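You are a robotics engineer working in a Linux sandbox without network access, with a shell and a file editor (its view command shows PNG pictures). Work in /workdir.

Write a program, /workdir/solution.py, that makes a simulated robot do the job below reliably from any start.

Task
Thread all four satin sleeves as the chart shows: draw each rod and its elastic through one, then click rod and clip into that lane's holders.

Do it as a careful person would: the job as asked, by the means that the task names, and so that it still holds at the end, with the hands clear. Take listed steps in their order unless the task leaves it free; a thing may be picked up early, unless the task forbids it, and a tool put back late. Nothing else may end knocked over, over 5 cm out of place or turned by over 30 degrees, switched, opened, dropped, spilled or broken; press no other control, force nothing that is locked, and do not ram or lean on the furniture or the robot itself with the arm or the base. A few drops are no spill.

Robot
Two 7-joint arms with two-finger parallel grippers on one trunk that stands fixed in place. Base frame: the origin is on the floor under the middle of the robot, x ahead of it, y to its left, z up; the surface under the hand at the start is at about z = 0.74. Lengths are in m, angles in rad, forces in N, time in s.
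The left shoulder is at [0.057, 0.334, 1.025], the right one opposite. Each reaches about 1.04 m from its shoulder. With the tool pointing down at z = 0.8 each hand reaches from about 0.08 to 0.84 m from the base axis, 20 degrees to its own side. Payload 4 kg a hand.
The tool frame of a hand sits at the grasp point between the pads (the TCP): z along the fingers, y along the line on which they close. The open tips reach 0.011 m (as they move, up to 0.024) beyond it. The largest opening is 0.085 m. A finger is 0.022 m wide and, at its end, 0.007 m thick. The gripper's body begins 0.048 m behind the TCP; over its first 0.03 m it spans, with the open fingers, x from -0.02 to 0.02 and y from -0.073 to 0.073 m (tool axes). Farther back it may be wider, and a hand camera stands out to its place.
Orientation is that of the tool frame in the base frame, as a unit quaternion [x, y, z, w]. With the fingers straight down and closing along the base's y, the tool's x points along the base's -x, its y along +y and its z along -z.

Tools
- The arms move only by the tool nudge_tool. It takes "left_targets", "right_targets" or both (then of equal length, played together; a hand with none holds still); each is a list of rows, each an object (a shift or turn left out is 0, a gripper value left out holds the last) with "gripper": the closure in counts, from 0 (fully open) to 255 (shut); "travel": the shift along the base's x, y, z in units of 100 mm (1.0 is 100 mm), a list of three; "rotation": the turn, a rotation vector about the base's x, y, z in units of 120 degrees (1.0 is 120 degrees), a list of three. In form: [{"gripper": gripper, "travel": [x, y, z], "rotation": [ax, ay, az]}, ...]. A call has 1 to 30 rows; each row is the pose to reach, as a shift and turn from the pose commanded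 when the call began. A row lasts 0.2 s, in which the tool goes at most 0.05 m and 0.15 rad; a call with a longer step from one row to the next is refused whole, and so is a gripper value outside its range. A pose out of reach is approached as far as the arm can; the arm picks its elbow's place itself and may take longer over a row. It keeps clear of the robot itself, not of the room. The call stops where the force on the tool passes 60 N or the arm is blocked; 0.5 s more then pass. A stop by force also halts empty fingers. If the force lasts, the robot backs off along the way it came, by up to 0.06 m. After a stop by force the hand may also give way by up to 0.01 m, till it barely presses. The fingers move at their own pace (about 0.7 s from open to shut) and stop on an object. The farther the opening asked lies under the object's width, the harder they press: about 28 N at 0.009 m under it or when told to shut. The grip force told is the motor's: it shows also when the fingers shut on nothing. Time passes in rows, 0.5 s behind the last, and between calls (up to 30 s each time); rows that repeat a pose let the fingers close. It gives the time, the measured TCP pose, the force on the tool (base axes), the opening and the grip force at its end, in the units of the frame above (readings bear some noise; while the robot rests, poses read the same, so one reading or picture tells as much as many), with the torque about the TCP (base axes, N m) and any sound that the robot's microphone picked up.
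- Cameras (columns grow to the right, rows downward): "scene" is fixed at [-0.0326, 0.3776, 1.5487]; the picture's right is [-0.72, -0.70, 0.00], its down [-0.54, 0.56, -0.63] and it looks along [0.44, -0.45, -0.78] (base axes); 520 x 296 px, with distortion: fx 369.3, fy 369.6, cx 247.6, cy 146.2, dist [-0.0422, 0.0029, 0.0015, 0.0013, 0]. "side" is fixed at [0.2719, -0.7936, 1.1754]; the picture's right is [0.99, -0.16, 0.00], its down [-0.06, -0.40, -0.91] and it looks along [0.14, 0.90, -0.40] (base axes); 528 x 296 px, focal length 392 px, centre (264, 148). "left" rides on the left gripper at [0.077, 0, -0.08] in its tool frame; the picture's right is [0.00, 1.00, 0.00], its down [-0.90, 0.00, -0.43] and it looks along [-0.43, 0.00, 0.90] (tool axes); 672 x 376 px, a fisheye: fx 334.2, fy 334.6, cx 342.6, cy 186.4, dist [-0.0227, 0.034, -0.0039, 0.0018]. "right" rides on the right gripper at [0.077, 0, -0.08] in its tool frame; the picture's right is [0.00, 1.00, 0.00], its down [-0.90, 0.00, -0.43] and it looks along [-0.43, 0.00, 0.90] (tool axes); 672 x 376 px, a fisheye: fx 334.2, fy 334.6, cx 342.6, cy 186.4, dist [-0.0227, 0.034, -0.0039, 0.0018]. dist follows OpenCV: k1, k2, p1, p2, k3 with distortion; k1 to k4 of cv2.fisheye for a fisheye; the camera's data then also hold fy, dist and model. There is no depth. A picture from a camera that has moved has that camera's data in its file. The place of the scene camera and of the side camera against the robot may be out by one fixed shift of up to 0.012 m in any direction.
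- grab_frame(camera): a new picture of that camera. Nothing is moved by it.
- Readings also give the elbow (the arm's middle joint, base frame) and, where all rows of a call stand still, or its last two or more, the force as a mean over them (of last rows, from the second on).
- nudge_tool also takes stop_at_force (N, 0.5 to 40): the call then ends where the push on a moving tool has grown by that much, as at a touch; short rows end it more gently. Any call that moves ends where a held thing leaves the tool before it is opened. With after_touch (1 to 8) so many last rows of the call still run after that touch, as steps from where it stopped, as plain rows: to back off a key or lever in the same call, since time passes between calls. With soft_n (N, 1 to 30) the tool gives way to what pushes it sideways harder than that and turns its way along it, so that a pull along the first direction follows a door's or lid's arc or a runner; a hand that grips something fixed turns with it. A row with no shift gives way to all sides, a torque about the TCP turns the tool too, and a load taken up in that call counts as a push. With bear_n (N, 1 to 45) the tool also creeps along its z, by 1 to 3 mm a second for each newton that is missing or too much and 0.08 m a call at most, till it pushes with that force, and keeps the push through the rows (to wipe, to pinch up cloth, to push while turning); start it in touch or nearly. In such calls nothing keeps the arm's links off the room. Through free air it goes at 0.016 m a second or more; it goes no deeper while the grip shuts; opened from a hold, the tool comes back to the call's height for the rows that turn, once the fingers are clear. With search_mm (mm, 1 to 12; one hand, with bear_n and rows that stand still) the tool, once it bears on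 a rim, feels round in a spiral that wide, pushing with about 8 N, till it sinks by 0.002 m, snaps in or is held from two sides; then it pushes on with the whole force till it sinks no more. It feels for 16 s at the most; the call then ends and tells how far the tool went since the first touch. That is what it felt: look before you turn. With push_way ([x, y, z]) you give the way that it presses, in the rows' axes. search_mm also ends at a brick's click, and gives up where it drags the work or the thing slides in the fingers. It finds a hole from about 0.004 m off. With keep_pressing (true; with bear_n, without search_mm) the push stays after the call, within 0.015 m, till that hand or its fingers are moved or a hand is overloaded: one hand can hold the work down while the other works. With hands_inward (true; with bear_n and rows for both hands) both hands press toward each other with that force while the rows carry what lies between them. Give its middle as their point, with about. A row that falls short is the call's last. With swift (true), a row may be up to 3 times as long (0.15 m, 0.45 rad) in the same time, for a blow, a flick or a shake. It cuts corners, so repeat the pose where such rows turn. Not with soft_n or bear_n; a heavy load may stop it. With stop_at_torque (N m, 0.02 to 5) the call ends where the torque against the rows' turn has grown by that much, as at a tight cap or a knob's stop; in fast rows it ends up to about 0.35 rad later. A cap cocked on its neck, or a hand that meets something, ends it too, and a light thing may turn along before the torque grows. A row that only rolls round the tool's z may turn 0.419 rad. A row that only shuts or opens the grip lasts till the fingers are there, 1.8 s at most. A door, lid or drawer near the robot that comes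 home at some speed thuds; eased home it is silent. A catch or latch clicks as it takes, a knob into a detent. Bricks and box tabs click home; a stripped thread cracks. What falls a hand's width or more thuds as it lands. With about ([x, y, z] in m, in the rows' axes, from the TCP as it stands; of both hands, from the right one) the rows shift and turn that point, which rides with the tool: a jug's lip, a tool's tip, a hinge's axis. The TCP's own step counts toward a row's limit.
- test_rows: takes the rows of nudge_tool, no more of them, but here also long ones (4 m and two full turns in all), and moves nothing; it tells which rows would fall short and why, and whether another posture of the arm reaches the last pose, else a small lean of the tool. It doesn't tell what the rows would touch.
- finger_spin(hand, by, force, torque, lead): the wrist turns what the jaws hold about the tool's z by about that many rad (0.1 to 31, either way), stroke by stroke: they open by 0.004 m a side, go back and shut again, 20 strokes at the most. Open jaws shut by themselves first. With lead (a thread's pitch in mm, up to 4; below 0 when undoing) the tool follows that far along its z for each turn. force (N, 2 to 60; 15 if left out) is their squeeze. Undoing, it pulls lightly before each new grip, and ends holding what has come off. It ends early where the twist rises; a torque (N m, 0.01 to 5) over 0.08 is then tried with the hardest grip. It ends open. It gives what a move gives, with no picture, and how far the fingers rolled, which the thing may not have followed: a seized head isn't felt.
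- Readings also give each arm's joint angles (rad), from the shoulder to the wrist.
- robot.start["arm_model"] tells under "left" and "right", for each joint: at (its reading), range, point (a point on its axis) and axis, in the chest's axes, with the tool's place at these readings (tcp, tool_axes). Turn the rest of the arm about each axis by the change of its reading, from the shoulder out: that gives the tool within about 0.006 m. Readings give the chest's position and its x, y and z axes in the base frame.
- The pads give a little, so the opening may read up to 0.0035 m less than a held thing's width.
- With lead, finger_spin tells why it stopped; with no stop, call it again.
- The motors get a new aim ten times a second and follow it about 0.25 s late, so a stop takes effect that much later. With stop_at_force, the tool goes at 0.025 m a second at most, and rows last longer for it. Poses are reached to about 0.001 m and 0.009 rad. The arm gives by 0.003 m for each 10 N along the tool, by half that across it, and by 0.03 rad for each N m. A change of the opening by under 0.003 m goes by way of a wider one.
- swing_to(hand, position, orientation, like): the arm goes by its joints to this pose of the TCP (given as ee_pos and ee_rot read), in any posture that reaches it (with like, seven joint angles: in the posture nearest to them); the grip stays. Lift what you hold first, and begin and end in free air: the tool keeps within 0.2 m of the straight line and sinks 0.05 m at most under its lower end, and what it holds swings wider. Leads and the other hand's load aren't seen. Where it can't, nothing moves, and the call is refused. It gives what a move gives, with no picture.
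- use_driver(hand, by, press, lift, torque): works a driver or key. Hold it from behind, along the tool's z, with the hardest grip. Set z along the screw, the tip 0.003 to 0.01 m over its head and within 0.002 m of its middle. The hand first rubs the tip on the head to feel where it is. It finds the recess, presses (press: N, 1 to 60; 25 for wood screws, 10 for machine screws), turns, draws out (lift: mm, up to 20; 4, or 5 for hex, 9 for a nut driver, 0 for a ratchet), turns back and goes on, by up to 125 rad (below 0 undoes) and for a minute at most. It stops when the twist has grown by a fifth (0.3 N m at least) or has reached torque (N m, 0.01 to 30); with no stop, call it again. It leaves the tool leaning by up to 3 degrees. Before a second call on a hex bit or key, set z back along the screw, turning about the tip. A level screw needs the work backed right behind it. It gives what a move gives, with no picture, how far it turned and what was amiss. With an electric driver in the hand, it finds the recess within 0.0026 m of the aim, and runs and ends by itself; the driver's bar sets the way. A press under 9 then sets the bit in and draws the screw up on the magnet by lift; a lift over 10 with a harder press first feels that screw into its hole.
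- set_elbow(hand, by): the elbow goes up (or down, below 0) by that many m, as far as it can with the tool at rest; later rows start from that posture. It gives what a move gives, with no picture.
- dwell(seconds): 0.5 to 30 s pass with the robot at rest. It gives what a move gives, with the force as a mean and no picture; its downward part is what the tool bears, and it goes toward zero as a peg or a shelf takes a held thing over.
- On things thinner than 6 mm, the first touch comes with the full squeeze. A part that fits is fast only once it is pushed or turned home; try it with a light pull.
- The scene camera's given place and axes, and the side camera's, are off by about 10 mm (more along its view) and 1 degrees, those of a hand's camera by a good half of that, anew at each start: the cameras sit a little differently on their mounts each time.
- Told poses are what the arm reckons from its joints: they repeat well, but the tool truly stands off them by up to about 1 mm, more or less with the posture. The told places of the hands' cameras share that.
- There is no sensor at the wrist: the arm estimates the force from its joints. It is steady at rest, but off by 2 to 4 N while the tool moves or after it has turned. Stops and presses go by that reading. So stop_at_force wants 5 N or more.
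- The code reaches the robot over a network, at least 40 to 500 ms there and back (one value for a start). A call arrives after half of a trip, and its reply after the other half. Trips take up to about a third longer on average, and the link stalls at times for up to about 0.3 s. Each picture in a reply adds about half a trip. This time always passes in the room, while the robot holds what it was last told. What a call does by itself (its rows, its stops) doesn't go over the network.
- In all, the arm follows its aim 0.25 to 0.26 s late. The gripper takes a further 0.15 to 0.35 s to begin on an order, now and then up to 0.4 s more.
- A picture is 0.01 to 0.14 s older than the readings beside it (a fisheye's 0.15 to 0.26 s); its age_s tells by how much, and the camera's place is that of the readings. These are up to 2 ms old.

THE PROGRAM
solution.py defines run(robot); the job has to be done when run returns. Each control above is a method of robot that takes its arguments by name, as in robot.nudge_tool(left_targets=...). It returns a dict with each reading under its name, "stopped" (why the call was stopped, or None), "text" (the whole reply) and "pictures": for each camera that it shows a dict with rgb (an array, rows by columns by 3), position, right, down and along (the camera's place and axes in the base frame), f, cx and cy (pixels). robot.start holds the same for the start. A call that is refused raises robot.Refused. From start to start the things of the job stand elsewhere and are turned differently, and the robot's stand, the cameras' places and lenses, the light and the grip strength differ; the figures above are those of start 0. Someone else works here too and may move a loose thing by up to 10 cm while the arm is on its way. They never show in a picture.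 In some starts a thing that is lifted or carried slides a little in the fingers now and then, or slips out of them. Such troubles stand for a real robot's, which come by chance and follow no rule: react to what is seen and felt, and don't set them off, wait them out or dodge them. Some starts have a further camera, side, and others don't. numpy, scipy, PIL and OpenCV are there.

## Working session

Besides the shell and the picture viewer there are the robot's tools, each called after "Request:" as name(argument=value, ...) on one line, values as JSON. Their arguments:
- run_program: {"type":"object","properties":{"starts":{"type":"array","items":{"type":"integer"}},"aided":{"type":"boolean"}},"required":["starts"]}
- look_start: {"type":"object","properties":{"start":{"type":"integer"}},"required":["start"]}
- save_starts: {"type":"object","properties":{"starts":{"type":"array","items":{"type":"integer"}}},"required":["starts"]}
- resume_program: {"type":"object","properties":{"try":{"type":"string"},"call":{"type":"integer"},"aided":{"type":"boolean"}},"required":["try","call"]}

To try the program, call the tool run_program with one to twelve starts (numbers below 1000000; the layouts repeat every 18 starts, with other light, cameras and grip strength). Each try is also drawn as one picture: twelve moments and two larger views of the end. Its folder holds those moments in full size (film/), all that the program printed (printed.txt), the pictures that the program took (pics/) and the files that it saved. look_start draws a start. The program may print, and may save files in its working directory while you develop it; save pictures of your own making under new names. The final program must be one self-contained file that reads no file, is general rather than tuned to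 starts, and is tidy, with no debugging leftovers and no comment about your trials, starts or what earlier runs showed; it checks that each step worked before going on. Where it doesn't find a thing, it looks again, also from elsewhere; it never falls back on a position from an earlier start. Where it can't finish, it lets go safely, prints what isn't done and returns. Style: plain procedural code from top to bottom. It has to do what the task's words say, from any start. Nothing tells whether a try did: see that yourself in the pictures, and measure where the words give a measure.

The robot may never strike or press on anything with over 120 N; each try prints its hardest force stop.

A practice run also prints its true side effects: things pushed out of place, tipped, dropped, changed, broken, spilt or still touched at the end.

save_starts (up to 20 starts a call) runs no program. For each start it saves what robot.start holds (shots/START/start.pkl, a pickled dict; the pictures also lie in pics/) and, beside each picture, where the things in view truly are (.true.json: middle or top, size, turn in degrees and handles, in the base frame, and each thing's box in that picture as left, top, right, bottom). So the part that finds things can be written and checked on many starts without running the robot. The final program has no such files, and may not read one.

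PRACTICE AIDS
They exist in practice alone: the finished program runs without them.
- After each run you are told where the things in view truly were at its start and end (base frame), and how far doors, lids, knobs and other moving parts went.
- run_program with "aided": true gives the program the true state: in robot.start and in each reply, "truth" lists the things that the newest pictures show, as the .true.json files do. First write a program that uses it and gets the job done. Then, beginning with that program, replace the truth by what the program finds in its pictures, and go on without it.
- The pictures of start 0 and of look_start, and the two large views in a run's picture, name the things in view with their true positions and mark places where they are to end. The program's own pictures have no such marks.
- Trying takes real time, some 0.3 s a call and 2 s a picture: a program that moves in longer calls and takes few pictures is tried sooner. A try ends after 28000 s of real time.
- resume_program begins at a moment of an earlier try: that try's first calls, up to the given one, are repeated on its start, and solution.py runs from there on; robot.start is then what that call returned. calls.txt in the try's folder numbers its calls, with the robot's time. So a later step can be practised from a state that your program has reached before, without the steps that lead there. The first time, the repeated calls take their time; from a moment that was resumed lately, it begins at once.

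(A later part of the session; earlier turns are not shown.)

```bash
cd /workdir; cat src/j_finish.py
```

```text
# ---------------------------------------------------------------- steps 2 and 3: draw through and click home

UPPER_GRIP, LOWER_GRIP = np.array([0.033, 0, 0.035]), np.array([0.044, 0, 0.001])
LIFT_W, CARRY_W, HOVER_V = 0.045, 0.026, TRAY_V - 0.0122


def seated_clip(cell, lane, shift=(0, 0, 0)):
    """The origin and axes of a clip in the lane's tray, or shifted from there in the jig frame."""
    place = np.array([LANE_U[lane] + TRAY_DU, HOVER_V, TRAY_FLOOR_W]) + shift
    return to_base(cell.jig, place), turn_z(cell.jig[3] + np.pi / 2)


def look_at_clip(cell, height, offsets):
    """Views from beside the place where the clip was last known to be."""
    u, v, _ = to_jig(cell.jig, cell.clip_place)
    places = [(np.clip(u + aside, -0.15, 0.15), v + along, height) for aside, along in offsets]
    return look_from(cell, "left", [over(cell, "left", place) for place in places], 0.085)


def sight_clip(cell, views, within):
    """The lane's own clip in these views, or None. Its place is noted."""
    clip = find_clip(views, cell.jig, np.array([*cell.clip_place[:2], cell.jig[2] + 0.012]), within, cell.other_clips)
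    if clip is None or any(np.linalg.norm(clip.origin - seated_clip(cell, lane)[0]) < 0.008 for lane in cell.clipped_lanes):
        return None
    cell.clip_place = clip.middle
    cell.other_clips = cell.other_clips[np.linalg.norm((cell.other_clips - clip.middle)[:, :2], axis=1) > 0.03]
    return clip


def inspect_clip(cell):
    """Find the lane's clip and measure it from close by, with more views where the first leave doubt."""
    sides = ((-0.04, 0.01), (0.04, 0.01))
    views = look_at_clip(cell, 0.11, sides)
    clip = sight_clip(cell, views, 0.045)
    if clip is None and sight_clip(cell, look_at_clip(cell, 0.2, sides), 0.25):
        views = look_at_clip(cell, 0.11, sides)
        clip = sight_clip(cell, views, 0.03)
    if clip and not is_clip(clip):
        clip = sight_clip(cell, views + look_at_clip(cell, 0.11, ((0.0, -0.02), (0.0, 0.09))), 0.03)
    if clip is None:
        raise Mishap("the clip isn't to be seen")
    return clip


def measure_held_clip(cell):
    """See how the clip sits in the left hand. Returns the view."""
    view = look(cell, "left")
    clip = refit_clip([view], *held_frame(cell, "left"))
    if not is_clip(clip):
        raise Mishap("the clip isn't in the hand as it should be")
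    cell.grip["left"] = grip_on(cell.pose["left"], clip.origin, clip.axes)
    return view


def grip_handle(cell, clip, pose):
    """Come along the fingers to this pose, and grip the clip's handle there."""
    back = -orientation(pose).apply([0, 0, 1])
    travel(cell, "left", shifted(pose, back * 0.04 + [0, 0, 0.03]), 0.03)
    go(cell, {"left": shifted(pose, back * 0.04)}, hold=1)
    check = refit_clip([look(cell, "left")], clip.origin, clip.axes)
    if not is_clip(check) or np.linalg.norm((check.middle - clip.middle)[:2]) > 0.006:
        raise Mishap("the clip has been moved")
    go(cell, {"left": pose}, step=0.005, stop_at_force=7)
    if not 0.009 < set_fingers(cell, "left", 0) < 0.016:
        raise Mishap("the fingers didn't close on the clip's handle")
    cell.grip["left"] = grip_on(cell.pose["left"], clip.origin, clip.axes)


def push_clip_over(cell, clip):
    """Tip a clip that stands on its side or on its handles over onto its base."""
    way = -unit(clip.axes[:, 2] * [1, 1, 0])
    corners = clip.origin + CLIP_CORNERS @ clip.axes.T
    top = corners[corners[:, 2] > corners[:, 2].max() - 0.012]
    touch = np.array([*clip.middle[:2], top[:, 2].max() - 0.008]) + way * ((top - clip.middle) @ way).min()
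    yaw = fitting_yaw("left", touch, np.arctan2(way[1], way[0]) + np.pi)
    start, end = (upright(cell, "left", touch + way * (reach - 0.011), yaw, TIP_REACH)
                  for reach in (-0.014, 0.034 if clip.axes[2, 0] < -0.7 else 0.024))
    travel(cell, "left", shifted(start, [0, 0, 0.05]), 0)
    go(cell, {"left": start}, step=0.01, stop_at_force=7)
    move(cell, {"left": end}, step=0.005, stop_at_force=9)
    cell.clip_place = clip.middle + way * 0.025


def free_elastic(cell, lane):
    """Where the elastic leaves the tube or the rod, in the jig frame, and how long it is from there to the clip."""
    tail_v = FED_TAIL_V if cell.grip["right"] is None else to_jig(cell.jig, held_frame(cell, "right")[0])[1]
    return np.array([LANE_U[lane], max(tail_v, TUBE_MOUTH_V), TUBE_W]), CORD_LENGTH + min(tail_v - TUBE_MOUTH_V, 0)


def turning_place(cell, lane, near):
    """A clear place over the board, within the elastic's length, at which the clip can be set down."""
    anchor, length = free_elastic(cell, lane)
    places = np.stack(np.meshgrid(np.arange(-0.1, 0.1, 0.005), np.arange(0.13, 0.29, 0.005), [0.09]), -1).reshape(-1, 3)
    room = cKDTree(np.vstack([cell.other_clips, cell.other_rods, to_base(cell.jig, CRADLES)])[:, :2]).query(to_base(cell.jig, places)[:, :2])[0]
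    too_far = np.linalg.norm((places - anchor)[:, :2], axis=1) + 0.05 - length
    too_near = 0.34 - cell.jig[0] - places[:, 0]
    costs = 3 * np.maximum(too_far, 0) + np.maximum(too_near, 0) - np.minimum(room, 0.055)
    return to_base(cell.jig, places[np.argmin(costs + 0.1 * np.linalg.norm(to_base(cell.jig, places) - near, axis=1))])


def turn_clip(cell, lane, clip):
    """Take the clip by its raised handle and set it down the right way.

    An overturned clip is turned past its mouth, so that it sinks onto its base; the wrist then lies on the side away
    from the wall. Where the hand has no room to slant, the clip is only set with its mouth toward the tubes.
    """
    overturned = clip.axes[2, 2] < 0
    handle = clip.origin + clip.axes @ (LOWER_GRIP if overturned else UPPER_GRIP)
    heading = np.arctan2(-clip.axes[1, 0], -clip.axes[0, 0])
    for pitch, camera_ahead in ((0.5 if overturned else 0, False), (0, True), (0, False)):
        pose = slanting(cell, "left", handle, heading, pitch, camera_ahead, 0.014)
        if is_easy(cell, "left", pose):
            break
    grip_handle(cell, clip, pose)
    place = turning_place(cell, lane, handle)
    if pitch:
        above = slanting(cell, "left", place, bearing("left", place) + 1.75, 1.12, True, 0.014)
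    else:
        above = slanting(cell, "left", place, cell.jig[3] - np.pi / 2, 0, camera_ahead, 0.014)
    go(cell, {"left": shifted(pose, [0, 0, place[2] - handle[2]])}, step=0.015)
    swivel(cell, "left", above, step=0.015)
    origin, axes = held_frame(cell, "left")
    drop = (origin + CLIP_CORNERS @ axes.T)[:, 2].min() - cell.jig[2] - 0.002
    move(cell, {"left": shifted(above, [0, 0, -drop])}, step=0.006, stop_at_force=6)
    cell.clip_place = held_frame(cell, "left")[0]
    let_go(cell, "left", 0.035)


def take_clip(cell, lane):
    """Bring the clip onto its base and grip its upper handle, with the tool leant as it has to be over the tray."""
    origin, axes = seated_clip(cell, lane)
    grip = grip_on(upright(cell, "left", origin + axes @ UPPER_GRIP, cell.jig[3] + WORK_YAW["left"], 0.014), origin, axes)
    for attempt in range(7):
        clip = inspect_clip(cell)
        pose = carrying(grip, "left", clip.origin, clip.axes)
        if -0.55 < clip.axes[2, 2] < 0.8:
            push_clip_over(cell, clip)
        elif clip.axes[2, 2] < 0 or (attempt < 5 and not is_easy(cell, "left", pose, 0.02)):
            turn_clip(cell, lane, clip)
        else:
            grip_handle(cell, clip, pose)
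            go(cell, {"left": shifted(pose, [0, 0, cell.jig[2] + LIFT_W - clip.origin[2]])}, step=0.01, hold=1)
            measure_held_clip(cell)
            return
    raise Mishap("the clip won't lie on its base")


def take_nose(cell, lane):
    """Grip the rod near its nose at the far end of the tube."""
    u = LANE_U[lane]
    views = look_from(cell, "right", [over(cell, "right", (u + side, -0.125, 0.11)) for side in (0.04, -0.045)], 0.085)
    check_jig(cell, views)
    rod = find_nose(views, cell.jig, lane)
    if rod is None:
        raise Mishap("the rod's nose isn't to be seen")
    out = TUBE_END_V - to_jig(cell.jig, rod.nose)[1]
    grip_rod(cell, "right", rod, ROD_LENGTH - np.clip(out - 0.0155, 0.002, 0.045))


def lift_elastic(cell, lane):
    """Raise the clip till the elastic runs almost straight from the tube, clear of the cradles."""
    anchor, length = free_elastic(cell, lane)
    if length > 0.13:
        place = to_base(cell.jig, anchor + (length - 0.015) * np.array([0, 0.6, 0.8]))
        pose = upright(cell, "left", place + seated_clip(cell, lane)[1] @ UPPER_GRIP, cell.jig[3] + WORK_YAW["left"], 0.014)
        go(cell, {"left": pose}, step=0.005, stop_at_force=8)


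def draw_through(cell, lane):
    """Pull the rod out to its holder while the clip follows to its tray, with the elastic kept off the board."""
    u = LANE_U[lane]
    mouth = to_base(cell.jig, (u, TUBE_MOUTH_V, TUBE_W))
    tail_v = to_jig(cell.jig, held_frame(cell, "right")[0])[1]
    go(cell, {"right": rod_pose(cell, "right", (u, tail_v, TUBE_W - 0.001))}, step=0.01)
    lift_elastic(cell, lane)
    cell.rod_drawn = True
    for along, height in ((0.06, 0.06), (0, CARRY_W)):
        origin, axes = seated_clip(cell, lane, (0, along, height - TRAY_FLOOR_W))
        taut_v = TUBE_MOUTH_V - CORD_LENGTH + np.linalg.norm(origin - mouth)
        if along and taut_v > tail_v:
            continue
        tail_v = max(min(tail_v, taut_v + 0.012), SEATED_TAIL_V)
        go(cell, {"left": carrying(cell.grip["left"], "left", origin, axes),
                  "right": rod_pose(cell, "right", (u, tail_v, TUBE_W - 0.001))}, step=0.005, hold=1, stop_at_force=8)


def draw_back(cell, lane):
    """Pull a rod that has slipped from the right hand back into the tube by its elastic."""
    for along, height in ((0.03, 0.06), (0.235, 0.07)):
        pose = carrying(cell.grip["left"], "left", *seated_clip(cell, lane, (-0.02, along, height)))
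        if move(cell, {"left": pose}, step=0.005, stop_at_force=6):
            return
    cell.rod_drawn = False


def clicked(cell):
    return "snap" in cell.sounds or "click" in cell.sounds


def press_home(cell, hand, poses):
    """Go down through the poses till something clicks, and tell whether it did."""
    for pose in poses:
        stop = move(cell, {hand: pose}, step=0.002, hold=1, stop_at_force=10)
        if clicked(cell) or stop or cell.reading[hand + "_ft_force"][2] > 12:
            break
    return clicked(cell)


def press_clip(cell, lane):
    """Press the held clip into its tray till it clicks."""
    for aside, along in ((0, 0), (0.0012, 0), (-0.0012, 0), (0, 0.002), (0, -0.002)):
        go(cell, {"left": carrying(cell.grip["left"], "left", *seated_clip(cell, lane, (0, 0, 0.012)))}, step=0.01, hold=1)
        check_jig(cell, [measure_held_clip(cell)])
        go(cell, {"left": carrying(cell.grip["left"], "left", *seated_clip(cell, lane, (aside, along, 0.008)))}, step=0.01, hold=1)
        poses = [carrying(cell.grip["left"], "left", *seated_clip(cell, lane, (aside, along, -depth))) for depth in np.arange(0.001, 0.01, 0.002)]
        if press_home(cell, "left", poses):
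            cell.grip["left"], cell.stage = None, "clipped"
            cell.clipped_lanes.append(lane)
            set_fingers(cell, "left", 0.025)
            return rise(cell, "left")
    raise Mishap("the clip doesn't click into its tray")


def lay_rod(cell, lane):
    """Lay the held rod into the lane's holder, and let go of it."""
    go(cell, {"right": rod_pose(cell, "right", (LANE_U[lane], SEATED_TAIL_V, TUBE_W))}, step=0.012)
    move(cell, {"right": rod_pose(cell, "right", (LANE_U[lane], SEATED_TAIL_V, HOLDER_SEAT_W))}, step=0.004, stop_at_force=6)
    let_go(cell, "right", 0.014)


def inspect_eye(cell, lane):
    """Look from both sides at the eye of the rod in the holder."""
    u = LANE_U[lane]
    views = []
    for aside, along, yaw in ((0.006, -0.025, -2.6), (-0.025, -0.04, -0.8)):
        pose = upright(cell, "right", to_base(cell.jig, (u + aside, SEATED_TAIL_V + along, HOLDER_SEAT_W)), cell.jig[3] + yaw, 0.042)
        swivel(cell, "right", pose, 0.085) if views else travel(cell, "right", pose, 0.085)
        views.append(look(cell, "right"))
    check_jig(cell, views)
    eye = find_eye(views, cell.jig, lane)
    if eye.scores.max() < 0.8:
        cell.rod_laid = False
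        raise Mishap("the rod doesn't lie in its holder")
    return eye


def astride(cell, lane, lean, pitch):
    """The pose that grips a rod just beyond its holder, with the tool leant about the rod and pitched along it."""
    axes = Rotation.from_euler("xyz", [pitch, -lean, cell.jig[3]]).as_matrix() @ turn_z(WORK_YAW["right"]) @ DOWN.as_matrix()
    place = to_base(cell.jig, (LANE_U[lane], HOLDER_V - 0.035, HOLDER_SEAT_W))
    return pose_of(place - 0.018 * axes[:, 2], axes, middle_yaw("right", place))


def plan_roll(cell, lane, steps):
    """The easiest way to roll the rod by one of these numbers of flats. The pads settle on the flats nearest to them.

    Returns the step, the pose to grip at, and by how much the rod is short of its next flat at first and at last.
    """
    choices = []
    for pitch in np.linspace(-0.6, 0.6, 9):
        stances = []
        for flat, offset in itertools.product((-1, 0, 1), np.arange(-3, 4) * 0.1):
            lean = flat * FLAT + offset
            pose = astride(cell, lane, lean, pitch)
            if abs(lean) + abs(pitch) / 2 < FLAT + 0.01 and is_easy(cell, "right", pose, 0.028):
                cost = 0.3 * lean ** 2 + abs(offset) + 0.5 * pitch ** 2 + 30 * abs(overreach("right", pose))
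                stances.append(SimpleNamespace(flat=flat, offset=offset, pose=pose, cost=cost))
        for first, last in itertools.product(stances, stances):
            step = last.flat - first.flat
            if step in steps and (step or last.offset == 0):
                cost = first.cost + 1.5 * last.cost + 8 * last.offset ** 2
                choices.append((cost, step, first.pose, first.offset - step * FLAT, last.offset))
    if not choices:
        raise Mishap("the arm has no room to roll the rod")
    return min(choices, key=lambda choice: choice[0])[1:]


def seated_rod(cell, lane, height, along=0.0, roll=0.0, dip=0.0):
    """The pose that holds the rod this high over its seat; with a dip its tail is lower."""
    tail = to_base(cell.jig, (LANE_U[lane], SEATED_TAIL_V + along, HOLDER_SEAT_W + height - 0.11 * dip))
    return carrying(cell.grip["right"], "right", tail, level_axes(cell, roll, dip))


def roll_rod(cell, lane, eye, steps):
    """Take the rod in its holder, centre it and roll it. Returns the step taken and the roll that is left over."""
    step, pose, first_roll, last_roll = plan_roll(cell, lane, steps)
    back = -orientation(pose).apply([0, 0, 1])
    travel(cell, "right", shifted(pose, back * 0.025 + [0, 0, 0.015]), 0.013)
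    go(cell, {"right": shifted(pose, back * 0.025)})
    go(cell, {"right": pose}, step=0.005, stop_at_force=8)
    if not 0.003 < set_fingers(cell, "right", 0) < 0.0065:
        raise Mishap("the fingers didn't close on the rod alone")
    cell.grip["right"] = grip_on(pose, to_base(cell.jig, (LANE_U[lane], eye.tail_v, HOLDER_SEAT_W)), level_axes(cell, first_roll))
    stations = np.linspace([eye.tail_v - SEATED_TAIL_V, first_roll], [0, last_roll], 8 if step else 4)
    follow(cell, {"right": [seated_rod(cell, lane, 0.003, along, roll) for along, roll in stations]})
    return step, last_roll


def press_rod(cell, lane):
    """Press the held rod into its holder, and tell whether it clicked."""
    for along, roll in ((0, 0), (0.0015, 0.07), (-0.0015, -0.07)):
        go(cell, {"right": seated_rod(cell, lane, 0.002, along, roll)})
        if press_home(cell, "right", [seated_rod(cell, lane, -depth, along, roll, 0.02) for depth in (0.001, 0.0035)]):
            return True
    go(cell, {"right": seated_rod(cell, lane, 0.002)})
    return False


def seat_rod(cell, lane):
    """Roll the rod in its holder, flat by flat, till the right side is up, and press it home.

    Its eye looks the same from below, so a rod that lies flat and doesn't click is taken to be upside down.
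    """
    flats, misses = 0, 0
    for _ in range(16):
        eye = inspect_eye(cell, lane)
        flats = (eye.flats + 4 * round((flats - eye.flats) / 4) + 4) % 8 - 4
        step, roll = roll_rod(cell, lane, eye, (1, -1) if flats == -4 else (-np.sign(flats),))
        flats += step
        if flats == 0 and roll == 0 and press_rod(cell, lane):
            let_go(cell, "right", 0.016)
            return
        move(cell, {"right": seated_rod(cell, lane, 0, roll=roll)})
        let_go(cell, "right", 0.012)
        misses += step == 0
        if misses == 2:
            flats, misses = 4, 0
    raise Mishap("the rod doesn't click into its holder")


def recover(cell):
    """After a mishap: free and raise the hands that hold nothing."""
    for hand in HANDS:
        width = cell.reading[hand + "_width"]
        holds_clip = hand == "left" and cell.stage != "loose"
        if cell.grip[hand] is not None and (width < (0.008 if holds_clip else 0.0025) or hand in cell.dropped):
            if holds_clip:
                cell.clip_place = held_frame(cell, hand)[0]
            cell.grip[hand] = None
        if cell.grip[hand] is None:
            if width < 0.03:
                set_fingers(cell, hand, max(0.02, width + 0.004))
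            rise(cell, hand)
    cell.dropped = set()


def put_down(cell, hand):
    """Set down what the hand holds, and let go of it."""
    if cell.grip[hand] is not None:
        place = held_frame(cell, hand)[0]
        if hand == "left" and cell.stage == "loose":
            move(cell, {hand: rod_pose(cell, hand, (0, 0.33, 0.08))}, step=0.02)
        else:
            cell.clip_place = place if hand == "left" else cell.clip_place
        drop = held_frame(cell, hand)[0][2] - cell.jig[2] - ROD_RADIUS
        move(cell, {hand: shifted(cell.pose[hand], [0, 0, -drop])}, step=0.005, stop_at_force=6)
        cell.grip[hand] = None
        set_fingers(cell, hand, 0.025)
    rise(cell, hand)


def thread_lane(cell, lane, count):
    cell.stage, cell.failed_grips, cell.rod_drawn, cell.rod_laid = "loose", [], False, False
    for _ in range(8):
        try:
            if cell.jig_lost:
                for hand in HANDS:
                    put_down(cell, hand)
                locate_jig(cell)
                cell.jig_lost = False
            if cell.stage == "loose":
                put_down(cell, "left")
                feed_rod(cell, lane, count)
            if cell.stage == "fed" and cell.grip["left"] is None:
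                take_clip(cell, lane)
            if cell.grip["right"] is None and not cell.rod_laid:
                if cell.rod_drawn and cell.stage == "fed":
                    draw_back(cell, lane)
                take_nose(cell, lane)
            if cell.stage == "fed":
                draw_through(cell, lane)
                press_clip(cell, lane)
            if cell.grip["right"] is not None:
                lay_rod(cell, lane)
                cell.rod_laid = True
            seat_rod(cell, lane)
            return True
        except Mishap as mishap:
            print(f"{LANE_COLOURS[lane]} lane: {mishap}")
            recover(cell)
    return False


def run(robot):
    cell = SimpleNamespace(robot=robot, reading=robot.start, jig=None, jig_lost=False, sounds="", dropped=set(), clipped_lanes=[],
                           pose={hand: measured_pose(robot.start, hand) for hand in HANDS},
                           errors={hand: np.zeros(6) for hand in HANDS}, tint={hand: 0.0 for hand in HANDS},
                           grip={hand: None for hand in HANDS})
    calibrate(cell)
    for count, lane in zip((4, 3, 2, 1), (3, 2, 1, 0)):
        if not thread_lane(cell, lane, count):
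            print(f"not done: {LANE_COLOURS[lane]} lane")
            break
    for hand in HANDS:
        put_down(cell, hand)
        park(cell, hand)
```

```bash
cd /workdir; cat src/h_survey.py src/i_feed.py src/f_eye.py
```

```text
# ---------------------------------------------------------------- knowing where the jig stands

LOOK_OUTS = ({"left": (0.33, 0.22, 1.08), "right": (0.33, -0.2, 1.08)},
             {"left": (0.42, 0.10, 1.12), "right": (0.42, -0.34, 1.12)},
             {"left": (0.32, 0.36, 1.12), "right": (0.32, -0.08, 1.12)})
CALIBRATION_POSES = ({"left": ((-0.03, 0.30, 0.22), 180), "right": ((-0.02, -0.2, 0.18), -180)},
                     {"left": ((0.0, 0.22, 0.2), 30), "right": ((0.0, -0.22, 0.18), -30)},
                     {"left": ((0.0, 0.16, 0.27), 90), "right": ((0.0, -0.2, 0.25), -90)},
                     {"left": ((0.0, 0.13, 0.11), 90), "right": ((0.0, -0.18, 0.11), -90)})
PARKING = {"left": (0.0, 0.28, 0.18), "right": (0.0, -0.29, 0.15)}


def locate_jig(cell):
    """Find the jig from high above, wherever it stands. Returns the views that showed it."""
    for places in LOOK_OUTS:
        for hand in HANDS:
            move(cell, {hand: shifted(cell.pose[hand], [0, 0, max(0, 0.97 - cell.pose[hand][2])])})
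        move(cell, {hand: np.array([*places[hand], near_angle(0, cell.pose[hand][3]), 0, 0]) for hand in HANDS}, hold=2)
        for hand in HANDS:
            take_posture(cell, hand)
        move(cell, dict(cell.pose))
        views = [look(cell, hand) for hand in HANDS]
        jig = find_jig(views)
        if jig is not None:
            jig, errors, share = fit_jig(views, jig, cell.errors, (12, 6, 3), True)
            if share > 0.5 and abs(jig[2] - TABLE_Z - BOARD_THICK) < 0.003:
                cell.jig = jig
                return views, errors
    raise Mishap("the jig isn't to be seen")


def calibrate(cell):
    """Find the jig, and from several views of it how the hand cameras sit and what tint they have."""
    views, cell.errors = locate_jig(cell)
    for poses in CALIBRATION_POSES:
        go(cell, {hand: over(cell, hand, place, np.radians(yaw)) for hand, (place, yaw) in poses.items()}, hold=2)
        for hand in HANDS:
            raise_elbow(cell, hand)
        views += [look(cell, hand) for hand in HANDS]
    jig, errors, share = fit_jig(views, cell.jig, {hand: np.zeros(6) for hand in HANDS}, (6, 3, 2), True)
    if share < 0.7:
        raise Mishap("the views of the jig don't agree")
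    cell.jig, cell.errors = jig, errors
    cell.tint = {view["hand"]: camera_tint(view, jig) for view in views}


def check_jig(cell, views):
    """Refresh the jig's pose from views of it; it is loose, and may have been shifted."""
    jig, _, share = fit_jig(views, cell.jig, cell.errors, (6, 3, 2), False)
    if share < 0.45:
        cell.jig_lost = True
        raise Mishap("the jig has moved")
    cell.jig = jig


def park(cell, hand):
    travel(cell, hand, over(cell, hand, PARKING[hand]), 0.085)


# ---------------------------------------------------------------- step 1: the rod goes into the tube
# A held rod's frame has its origin at the tail and its first axis toward the nose.

ROD_SEARCH = (((0.07, 0.12, 0.19), (-0.06, 0.17, 0.19)),
              ((-0.05, 0.36, 0.19), (0.07, 0.42, 0.19)),
              ((0.08, 0.27, 0.15), (-0.08, 0.26, 0.15), (0.0, 0.02, 0.2), (0.0, 0.54, 0.19)))
HANG_W, TOUCH_W = 0.345, 0.288       # heights of the rod's tail at which its clip hangs clear and touches down
PUSH_END_V = TUBE_MOUTH_V + 0.014    # how near to the tube the fingers come
FED_TAIL_V = PUSH_END_V + 0.028


def rod_axes(way):
    across = unit(np.cross([0, 0, 1], way))
    return np.stack([way, across, np.cross(way, across)], 1)


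def level_axes(cell, roll, dip=0.0):
    """The axes of a rod that lies along the lanes, rolled about its length and with its tail dipped."""
    return Rotation.from_euler("xyz", [roll, -dip, cell.jig[3] - np.pi / 2]).as_matrix()


def rod_pose(cell, hand, tail):
    """The pose that holds the rod level along the lanes, with its tail at a place in the jig frame.

    The tool rolls about the rod as far as the arm's reach and the chart make it.
    """
    poses = [carrying(cell.grip[hand], hand, to_base(cell.jig, tail), level_axes(cell, roll)) for roll in np.linspace(-0.5, 0.5, 41)]
    return min(poses, key=lambda pose: abs(overreach(hand, pose)) + 3 * max(0, 0.006 - chart_gap(cell.jig, pose))
               + 0.03 * np.hypot(*pose[4:]))


def yaw_along(hand, rod):
    """The yaw at which the fingers close across a rod, with the camera toward the rod's longer part if it can be."""
    way = -rod.way if hand == "left" else rod.way
    return fitting_yaw(hand, rod.tail, np.arctan2(way[1], way[0]))


def choose_rod(cell, lane, count):
    """Look over the loose end for the rods that are left. Returns the best to take, all of them and the views."""
    views, rods = [], []
    for places in ROD_SEARCH:
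        views += look_from(cell, "left", [over(cell, "left", place) for place in places], 0.085)
        if len(views) == len(places):
            check_jig(cell, views)
        rods = [rod for rod in find_rods(views) if to_jig(cell.jig, rod.tail)[1] > TUBE_END_V]
        if len(rods) >= count or (rods and len(views) >= 4):
            break
    if not rods:
        raise Mishap("no loose rod is to be seen")

    def drawback(rod):
        middle = to_jig(cell.jig, (rod.tail + rod.nose) / 2)
        at_home = np.linalg.norm(middle[:2] - [LANE_U[lane], np.mean(CRADLE_V)]) < 0.02
        cradled = abs(middle[2] - CRADLE_SEAT_W) < 0.006 and abs(middle[1] - np.mean(CRADLE_V)) < 0.02
        shunned = sum(gap_to_rod(place, rod) < 0.01 for place in cell.failed_grips)
        return 2 * cord_on_rod(views, rod) + (0 if at_home else 1 if cradled else 0.6) + 0.5 * shunned - rod.shaft - rod.ends

    return min(rods, key=drawback), rods, views


def inspect_rod(cell, hand, rod):
    """Measure a rod from close by. Returns it with the views."""
    across = rod_axes(rod.way)[:, 1]
    yaw = yaw_along(hand, rod)
    middle = (rod.tail + rod.nose) / 2 + np.array([np.cos(yaw), np.sin(yaw), 0]) * 0.005
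    poses = [upright(cell, hand, np.array([*(middle + side * across)[:2], cell.jig[2] + 0.12]), yaw) for side in (-0.04, 0.04)]
    views = look_from(cell, hand, sorted(poses, key=lambda pose: np.linalg.norm(pose[:3] - cell.pose[hand][:3])), 0.085)
    rod = refine_rod([make_plan(view) for view in views], rod.tail[None], rod.way[None])
    if rod.shaft < 0.3 or rod.ends < 0.2:
        cell.failed_grips.append(middle)
        raise Mishap("the rod isn't where it was seen")
    return rod, views


def clear_reach(cell, views, rod, reaches):
    """Of these distances from the tail, the first at which the fingertips have the most room."""
    along, aside = np.meshgrid(np.linspace(-0.012, 0.012, 9), np.array([-15, -12, -9, -6, 6, 9, 12, 15]) / 1000)
    footprint = np.stack([along.ravel(), aside.ravel(), 0 * along.ravel()], 1) @ rod_axes(rod.way).T
    costs = []
    for number, reach in enumerate(reaches):
        place = rod.tail + reach * rod.way
        maps = np.array([sample(view["plan"].maps, plan_pixels(view["plan"], place + footprint)) for view in views])
        shunned = sum(np.linalg.norm(place - failed) < 0.005 for failed in cell.failed_grips)
        costs.append(maps[..., :2].max(2).min(0).mean() + 0.01 * number + 0.1 * shunned)
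    return reaches[int(np.argmin(costs))]


def grip_rod(cell, hand, rod, reach, opening=0.02):
    """Grip a rod at this distance from its tail."""
    place = rod.tail + reach * rod.way
    floor = floor_under(cell.jig, place)
    lying = place[2] - floor < 0.009
    if lying:
        place[2] = floor + ROD_RADIUS
    pose = upright(cell, hand, place, yaw_along(hand, rod), 0.0215 if lying else 0.0157)
    back = -orientation(pose).apply([0, 0, 1])
    travel(cell, hand, shifted(pose, [0, 0, 0.07]), opening)
    go(cell, {hand: shifted(pose, back * 0.035)}, hold=1)
    if not rod_is_there(look(cell, hand), cell.jig, rod, place):
        raise Mishap("the rod has been moved")
    cell.failed_grips.append(place)
    stop = move(cell, {hand: shifted(pose, -back * (0.004 if lying else 0))}, step=0.004, stop_at_force=7)
    short = (cell.pose[hand][:3] - pose[:3]) @ back
    if stop and short > 0.003 + 0.015 * np.hypot(*pose[4:]):
        raise Mishap("the fingers met something beside the rod")
    if lying:
        move(cell, {hand: shifted(pose, back * max(short + 0.0003, -0.001))})
    if not 0.003 < set_fingers(cell, hand, 0) < 0.0065:
        raise Mishap("the fingers didn't close on the rod alone")
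    cell.failed_grips.pop()
    way = unit(rod.way * [1, 1, 0 if lying and abs(rod.way[2]) < 0.05 else 1])
    closing = orientation(cell.pose[hand]).apply([0, 1, 0])
    level = unit(closing * [1, 1, 0])
    way = unit(way - level * (way @ level))
    cell.grip[hand] = grip_on(cell.pose[hand], place - reach * way, rod_axes(way))


def rod_is_there(view, jig, rod, place):
    """Whether the view shows the rod's shaft, on that side of the tubes where the place is."""
    plan = make_plan(view)
    shaft = np.linspace(rod.tail, rod.nose, 50)
    v = to_jig(jig, shaft)[:, 1]
    shaft = shaft[v > TUBE_MOUTH_V + 0.005 if to_jig(jig, place)[1] > 0 else v < TUBE_END_V - 0.003]
    shaft = shaft[:, None] + np.array([-0.002, 0, 0.002])[:, None] * rod_axes(rod.way)[:, 1]
    maps = sample(plan.maps, plan_pixels(plan, shaft))
    seen = maps[..., 2].min(1) > 0.99
    return seen.sum() < 4 or maps[seen, :, 0].max(1).mean() > 0.3


def landing_place(cell, lane):
    """A place on the open part of the board where the clip can be set down and tipped toward the tubes."""
    points = to_jig(cell.jig, np.vstack([cell.other_clips, cell.other_rods]))[:, :2]
    clutter = cKDTree(np.vstack([points[(points[:, 1] > 0.22) & (np.abs(points[:, 0]) < BOARD_HALF[0])], [[1, 1]]]))

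    def room(place):
        track = np.stack([np.full(8, place[0]), place[1] + np.linspace(-0.06, 0.015, 8)], 1)
        return min(clutter.query(track)[0].min(), 0.07) - 0.05 * abs(place[0] - LANE_U[lane]) - 0.3 * abs(place[1] - 0.32)

    return max(itertools.product(np.arange(0.09, max(-0.095, 0.3 - cell.jig[0]), -0.01), (0.29, 0.305, 0.32)), key=room)


def glide(cell, hand, goal, seconds):
    """Move for a whole number of seconds, which is the period of the hanging clip's swing."""
    start = cell.pose[hand]
    seconds = max(seconds, int(np.ceil(np.linalg.norm((goal - start)[3:]) / 0.6)), int(np.ceil(np.linalg.norm((goal - start)[:3]) / 0.15)))
    follow(cell, {hand: list(np.linspace(start, goal, 5 * seconds + 1)[1:])})


def land_clip(cell, u, v):
    """Hang the clip from the held rod, free of the others, and lay it down with its elastic toward the tubes."""
    glide(cell, "left", rod_pose(cell, "left", (u, v, 0.17)), 2)
    glide(cell, "left", rod_pose(cell, "left", (u, v, HANG_W)), 4)
    cell.reading = cell.robot.dwell(seconds=2)
    glide(cell, "left", rod_pose(cell, "left", (u, v, TOUCH_W)), 2)
    arc = [(0.237 * np.sin(angle), TOUCH_W - 0.239 + 0.237 * np.cos(angle)) for angle in np.radians(np.linspace(5, 45, 8))]
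    steps = arc + list(np.linspace(arc[-1], (0.24, 0.13), 5)[1:])
    follow(cell, {"left": [rod_pose(cell, "left", (u, v - back, w)) for back, w in steps]})
    cell.clip_place = to_base(cell.jig, (u, v - 0.04, 0.01))


def push_rod_on(cell, lane, stroke):
    """Take the rod in the tube by what still sticks out of the mouth, and push it on by the stroke."""
    start, end = (upright(cell, "left", to_base(cell.jig, (LANE_U[lane], v, TUBE_REST_W)), cell.jig[3] + WORK_YAW["left"], 0.0157)
                  for v in (PUSH_END_V + stroke, PUSH_END_V))
    travel(cell, "left", shifted(start, [0, 0, 0.04]), 0.016)
    go(cell, {"left": start}, step=0.01, stop_at_force=7)
    if set_fingers(cell, "left", 0) > 0.003:
        move(cell, {"left": end}, step=0.005, stop_at_force=7)
    let_go(cell, "left", 0.016)


def push_rod_in(cell, lane):
    """Push the held rod into the tube, taking it again farther back till its nose is out at the far end."""
    u = LANE_U[lane]
    start_v = TUBE_MOUTH_V + ROD_LENGTH + 0.015
    travel(cell, "left", rod_pose(cell, "left", (u, start_v, 0.09)), step=0.025)
    go(cell, {"left": rod_pose(cell, "left", (u, start_v, TUBE_W))}, step=0.01, stop_at_force=7)
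    reach = abs(cell.grip["left"].place @ cell.grip["left"].axes[:, 0])
    go(cell, {"left": rod_pose(cell, "left", (u, PUSH_END_V + reach, TUBE_W))}, step=0.005, stop_at_force=7)
    go(cell, {"left": rod_pose(cell, "left", (u, PUSH_END_V + reach, TUBE_REST_W + 0.001))})
    cell.stage = "fed"
    let_go(cell, "left", 0.013)
    if PUSH_END_V + reach > FED_TAIL_V + 0.003:
        push_rod_on(cell, lane, PUSH_END_V + reach - FED_TAIL_V)
    rise(cell, "left")


def feed_rod(cell, lane, count):
    """Take a loose rod, bring its clip to a clear place and push the rod into the lane's tube."""
    park(cell, "right")
    rod, rods, views = choose_rod(cell, lane, count)
    cell.other_clips = np.vstack([dark_points(view, cell.jig)[::9] for view in views])
    cell.other_rods = np.reshape([np.linspace(other.tail, other.nose, 20) for other in rods if other is not rod], (-1, 3))
    rod, views = inspect_rod(cell, "left", rod)
    cradled = abs(to_jig(cell.jig, rod.tail)[2] - CRADLE_SEAT_W) < 0.005
    reach = clear_reach(cell, views, rod, (0.045, 0.05, 0.055) if cradled else (0.045, 0.037, 0.052, 0.028, 0.057))
    grip_rod(cell, "left", rod, reach)
    rise(cell, "left")
    land_clip(cell, *landing_place(cell, lane))
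    push_rod_in(cell, lane)


# ---------------------------------------------------------------- the eye of a rod that lies in its holder
# The rod has eight flats and rests on one of them; it only clicks home with the right one up.

FLAT = np.pi / 4
STRIP_STEP = 0.00025


def lane_strip(view, jig, lane):
    """How much bluer than the board a strip round the seated rod's tail is. Its rows run along v."""
    us, vs = np.meshgrid(np.arange(-36, 37), np.arange(-260, 261))
    places = np.stack([us, vs, 0 * us], -1) * STRIP_STEP + [LANE_U[lane], SEATED_TAIL_V, HOLDER_SEAT_W]
    pixels = project(view, to_base(jig, places))
    blue = sample(view["blue"], pixels)
    bare = (sample(view["free"], pixels) > 0.99) & (sample(view["painted"], pixels) < 0.01)
    board = max(np.percentile(blue, 20), BOARD_BLUENESS - 0.05)
    return (np.clip(blue - board, 0, 1) * bare).astype(np.float32)


def eye_pattern(view, jig, lane, roll):
    """How the strip shows the end of the shaft, the eye and, from row 84 on, the elastic."""
    camera = to_jig(jig, view["place"]) - [LANE_U[lane], SEATED_TAIL_V, HOLDER_SEAT_W]
    angles = np.linspace(0, 2 * np.pi, 25)
    across = EYE_HALF_WIDTH * np.clip(1.3 * np.sin(angles), -1, 1)
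    ring = np.stack([across * np.cos(roll), EYE_LENGTH * (0.47 * np.cos(angles) - 0.5), across * np.sin(roll)], 1)
    ring = (ring[:, :2] - ring[:, 2:] * camera[:2] / camera[2]) / STRIP_STEP + [22, 84]
    pattern = np.zeros((97, 45), np.float32)
    cv2.polylines(pattern, [np.round(ring).astype(np.int32)], False, 0.4, 5)
    cv2.fillConvexPoly(pattern, np.array([[18, 30], [26, 30], [33, 8], [33, 0], [11, 0], [11, 8]], np.int32), 0.45)
    pattern[84:, 15:30] = 1.0
    return cv2.GaussianBlur(pattern, (0, 0), 3.0)


def find_eye(views, jig, lane):
    """The place along the lane of the rod's tail, and its roll but for a half turn, and how well each roll matches."""
    flats, scores = (0, 1, -1, 2), 0
    for view in views:
        strip = lane_strip(view, jig, lane)
        matches = [cv2.matchTemplate(strip, eye_pattern(view, jig, lane, flat * FLAT), cv2.TM_CCOEFF_NORMED).max(1) for flat in flats]
        scores += cv2.blur(np.array(matches), (3, 1)) / len(views)
    number, row = np.unravel_index(scores.argmax(), scores.shape)
    return SimpleNamespace(tail_v=SEATED_TAIL_V + (row + 84 - 260) * STRIP_STEP, flats=flats[number], scores=scores.max(1))
```

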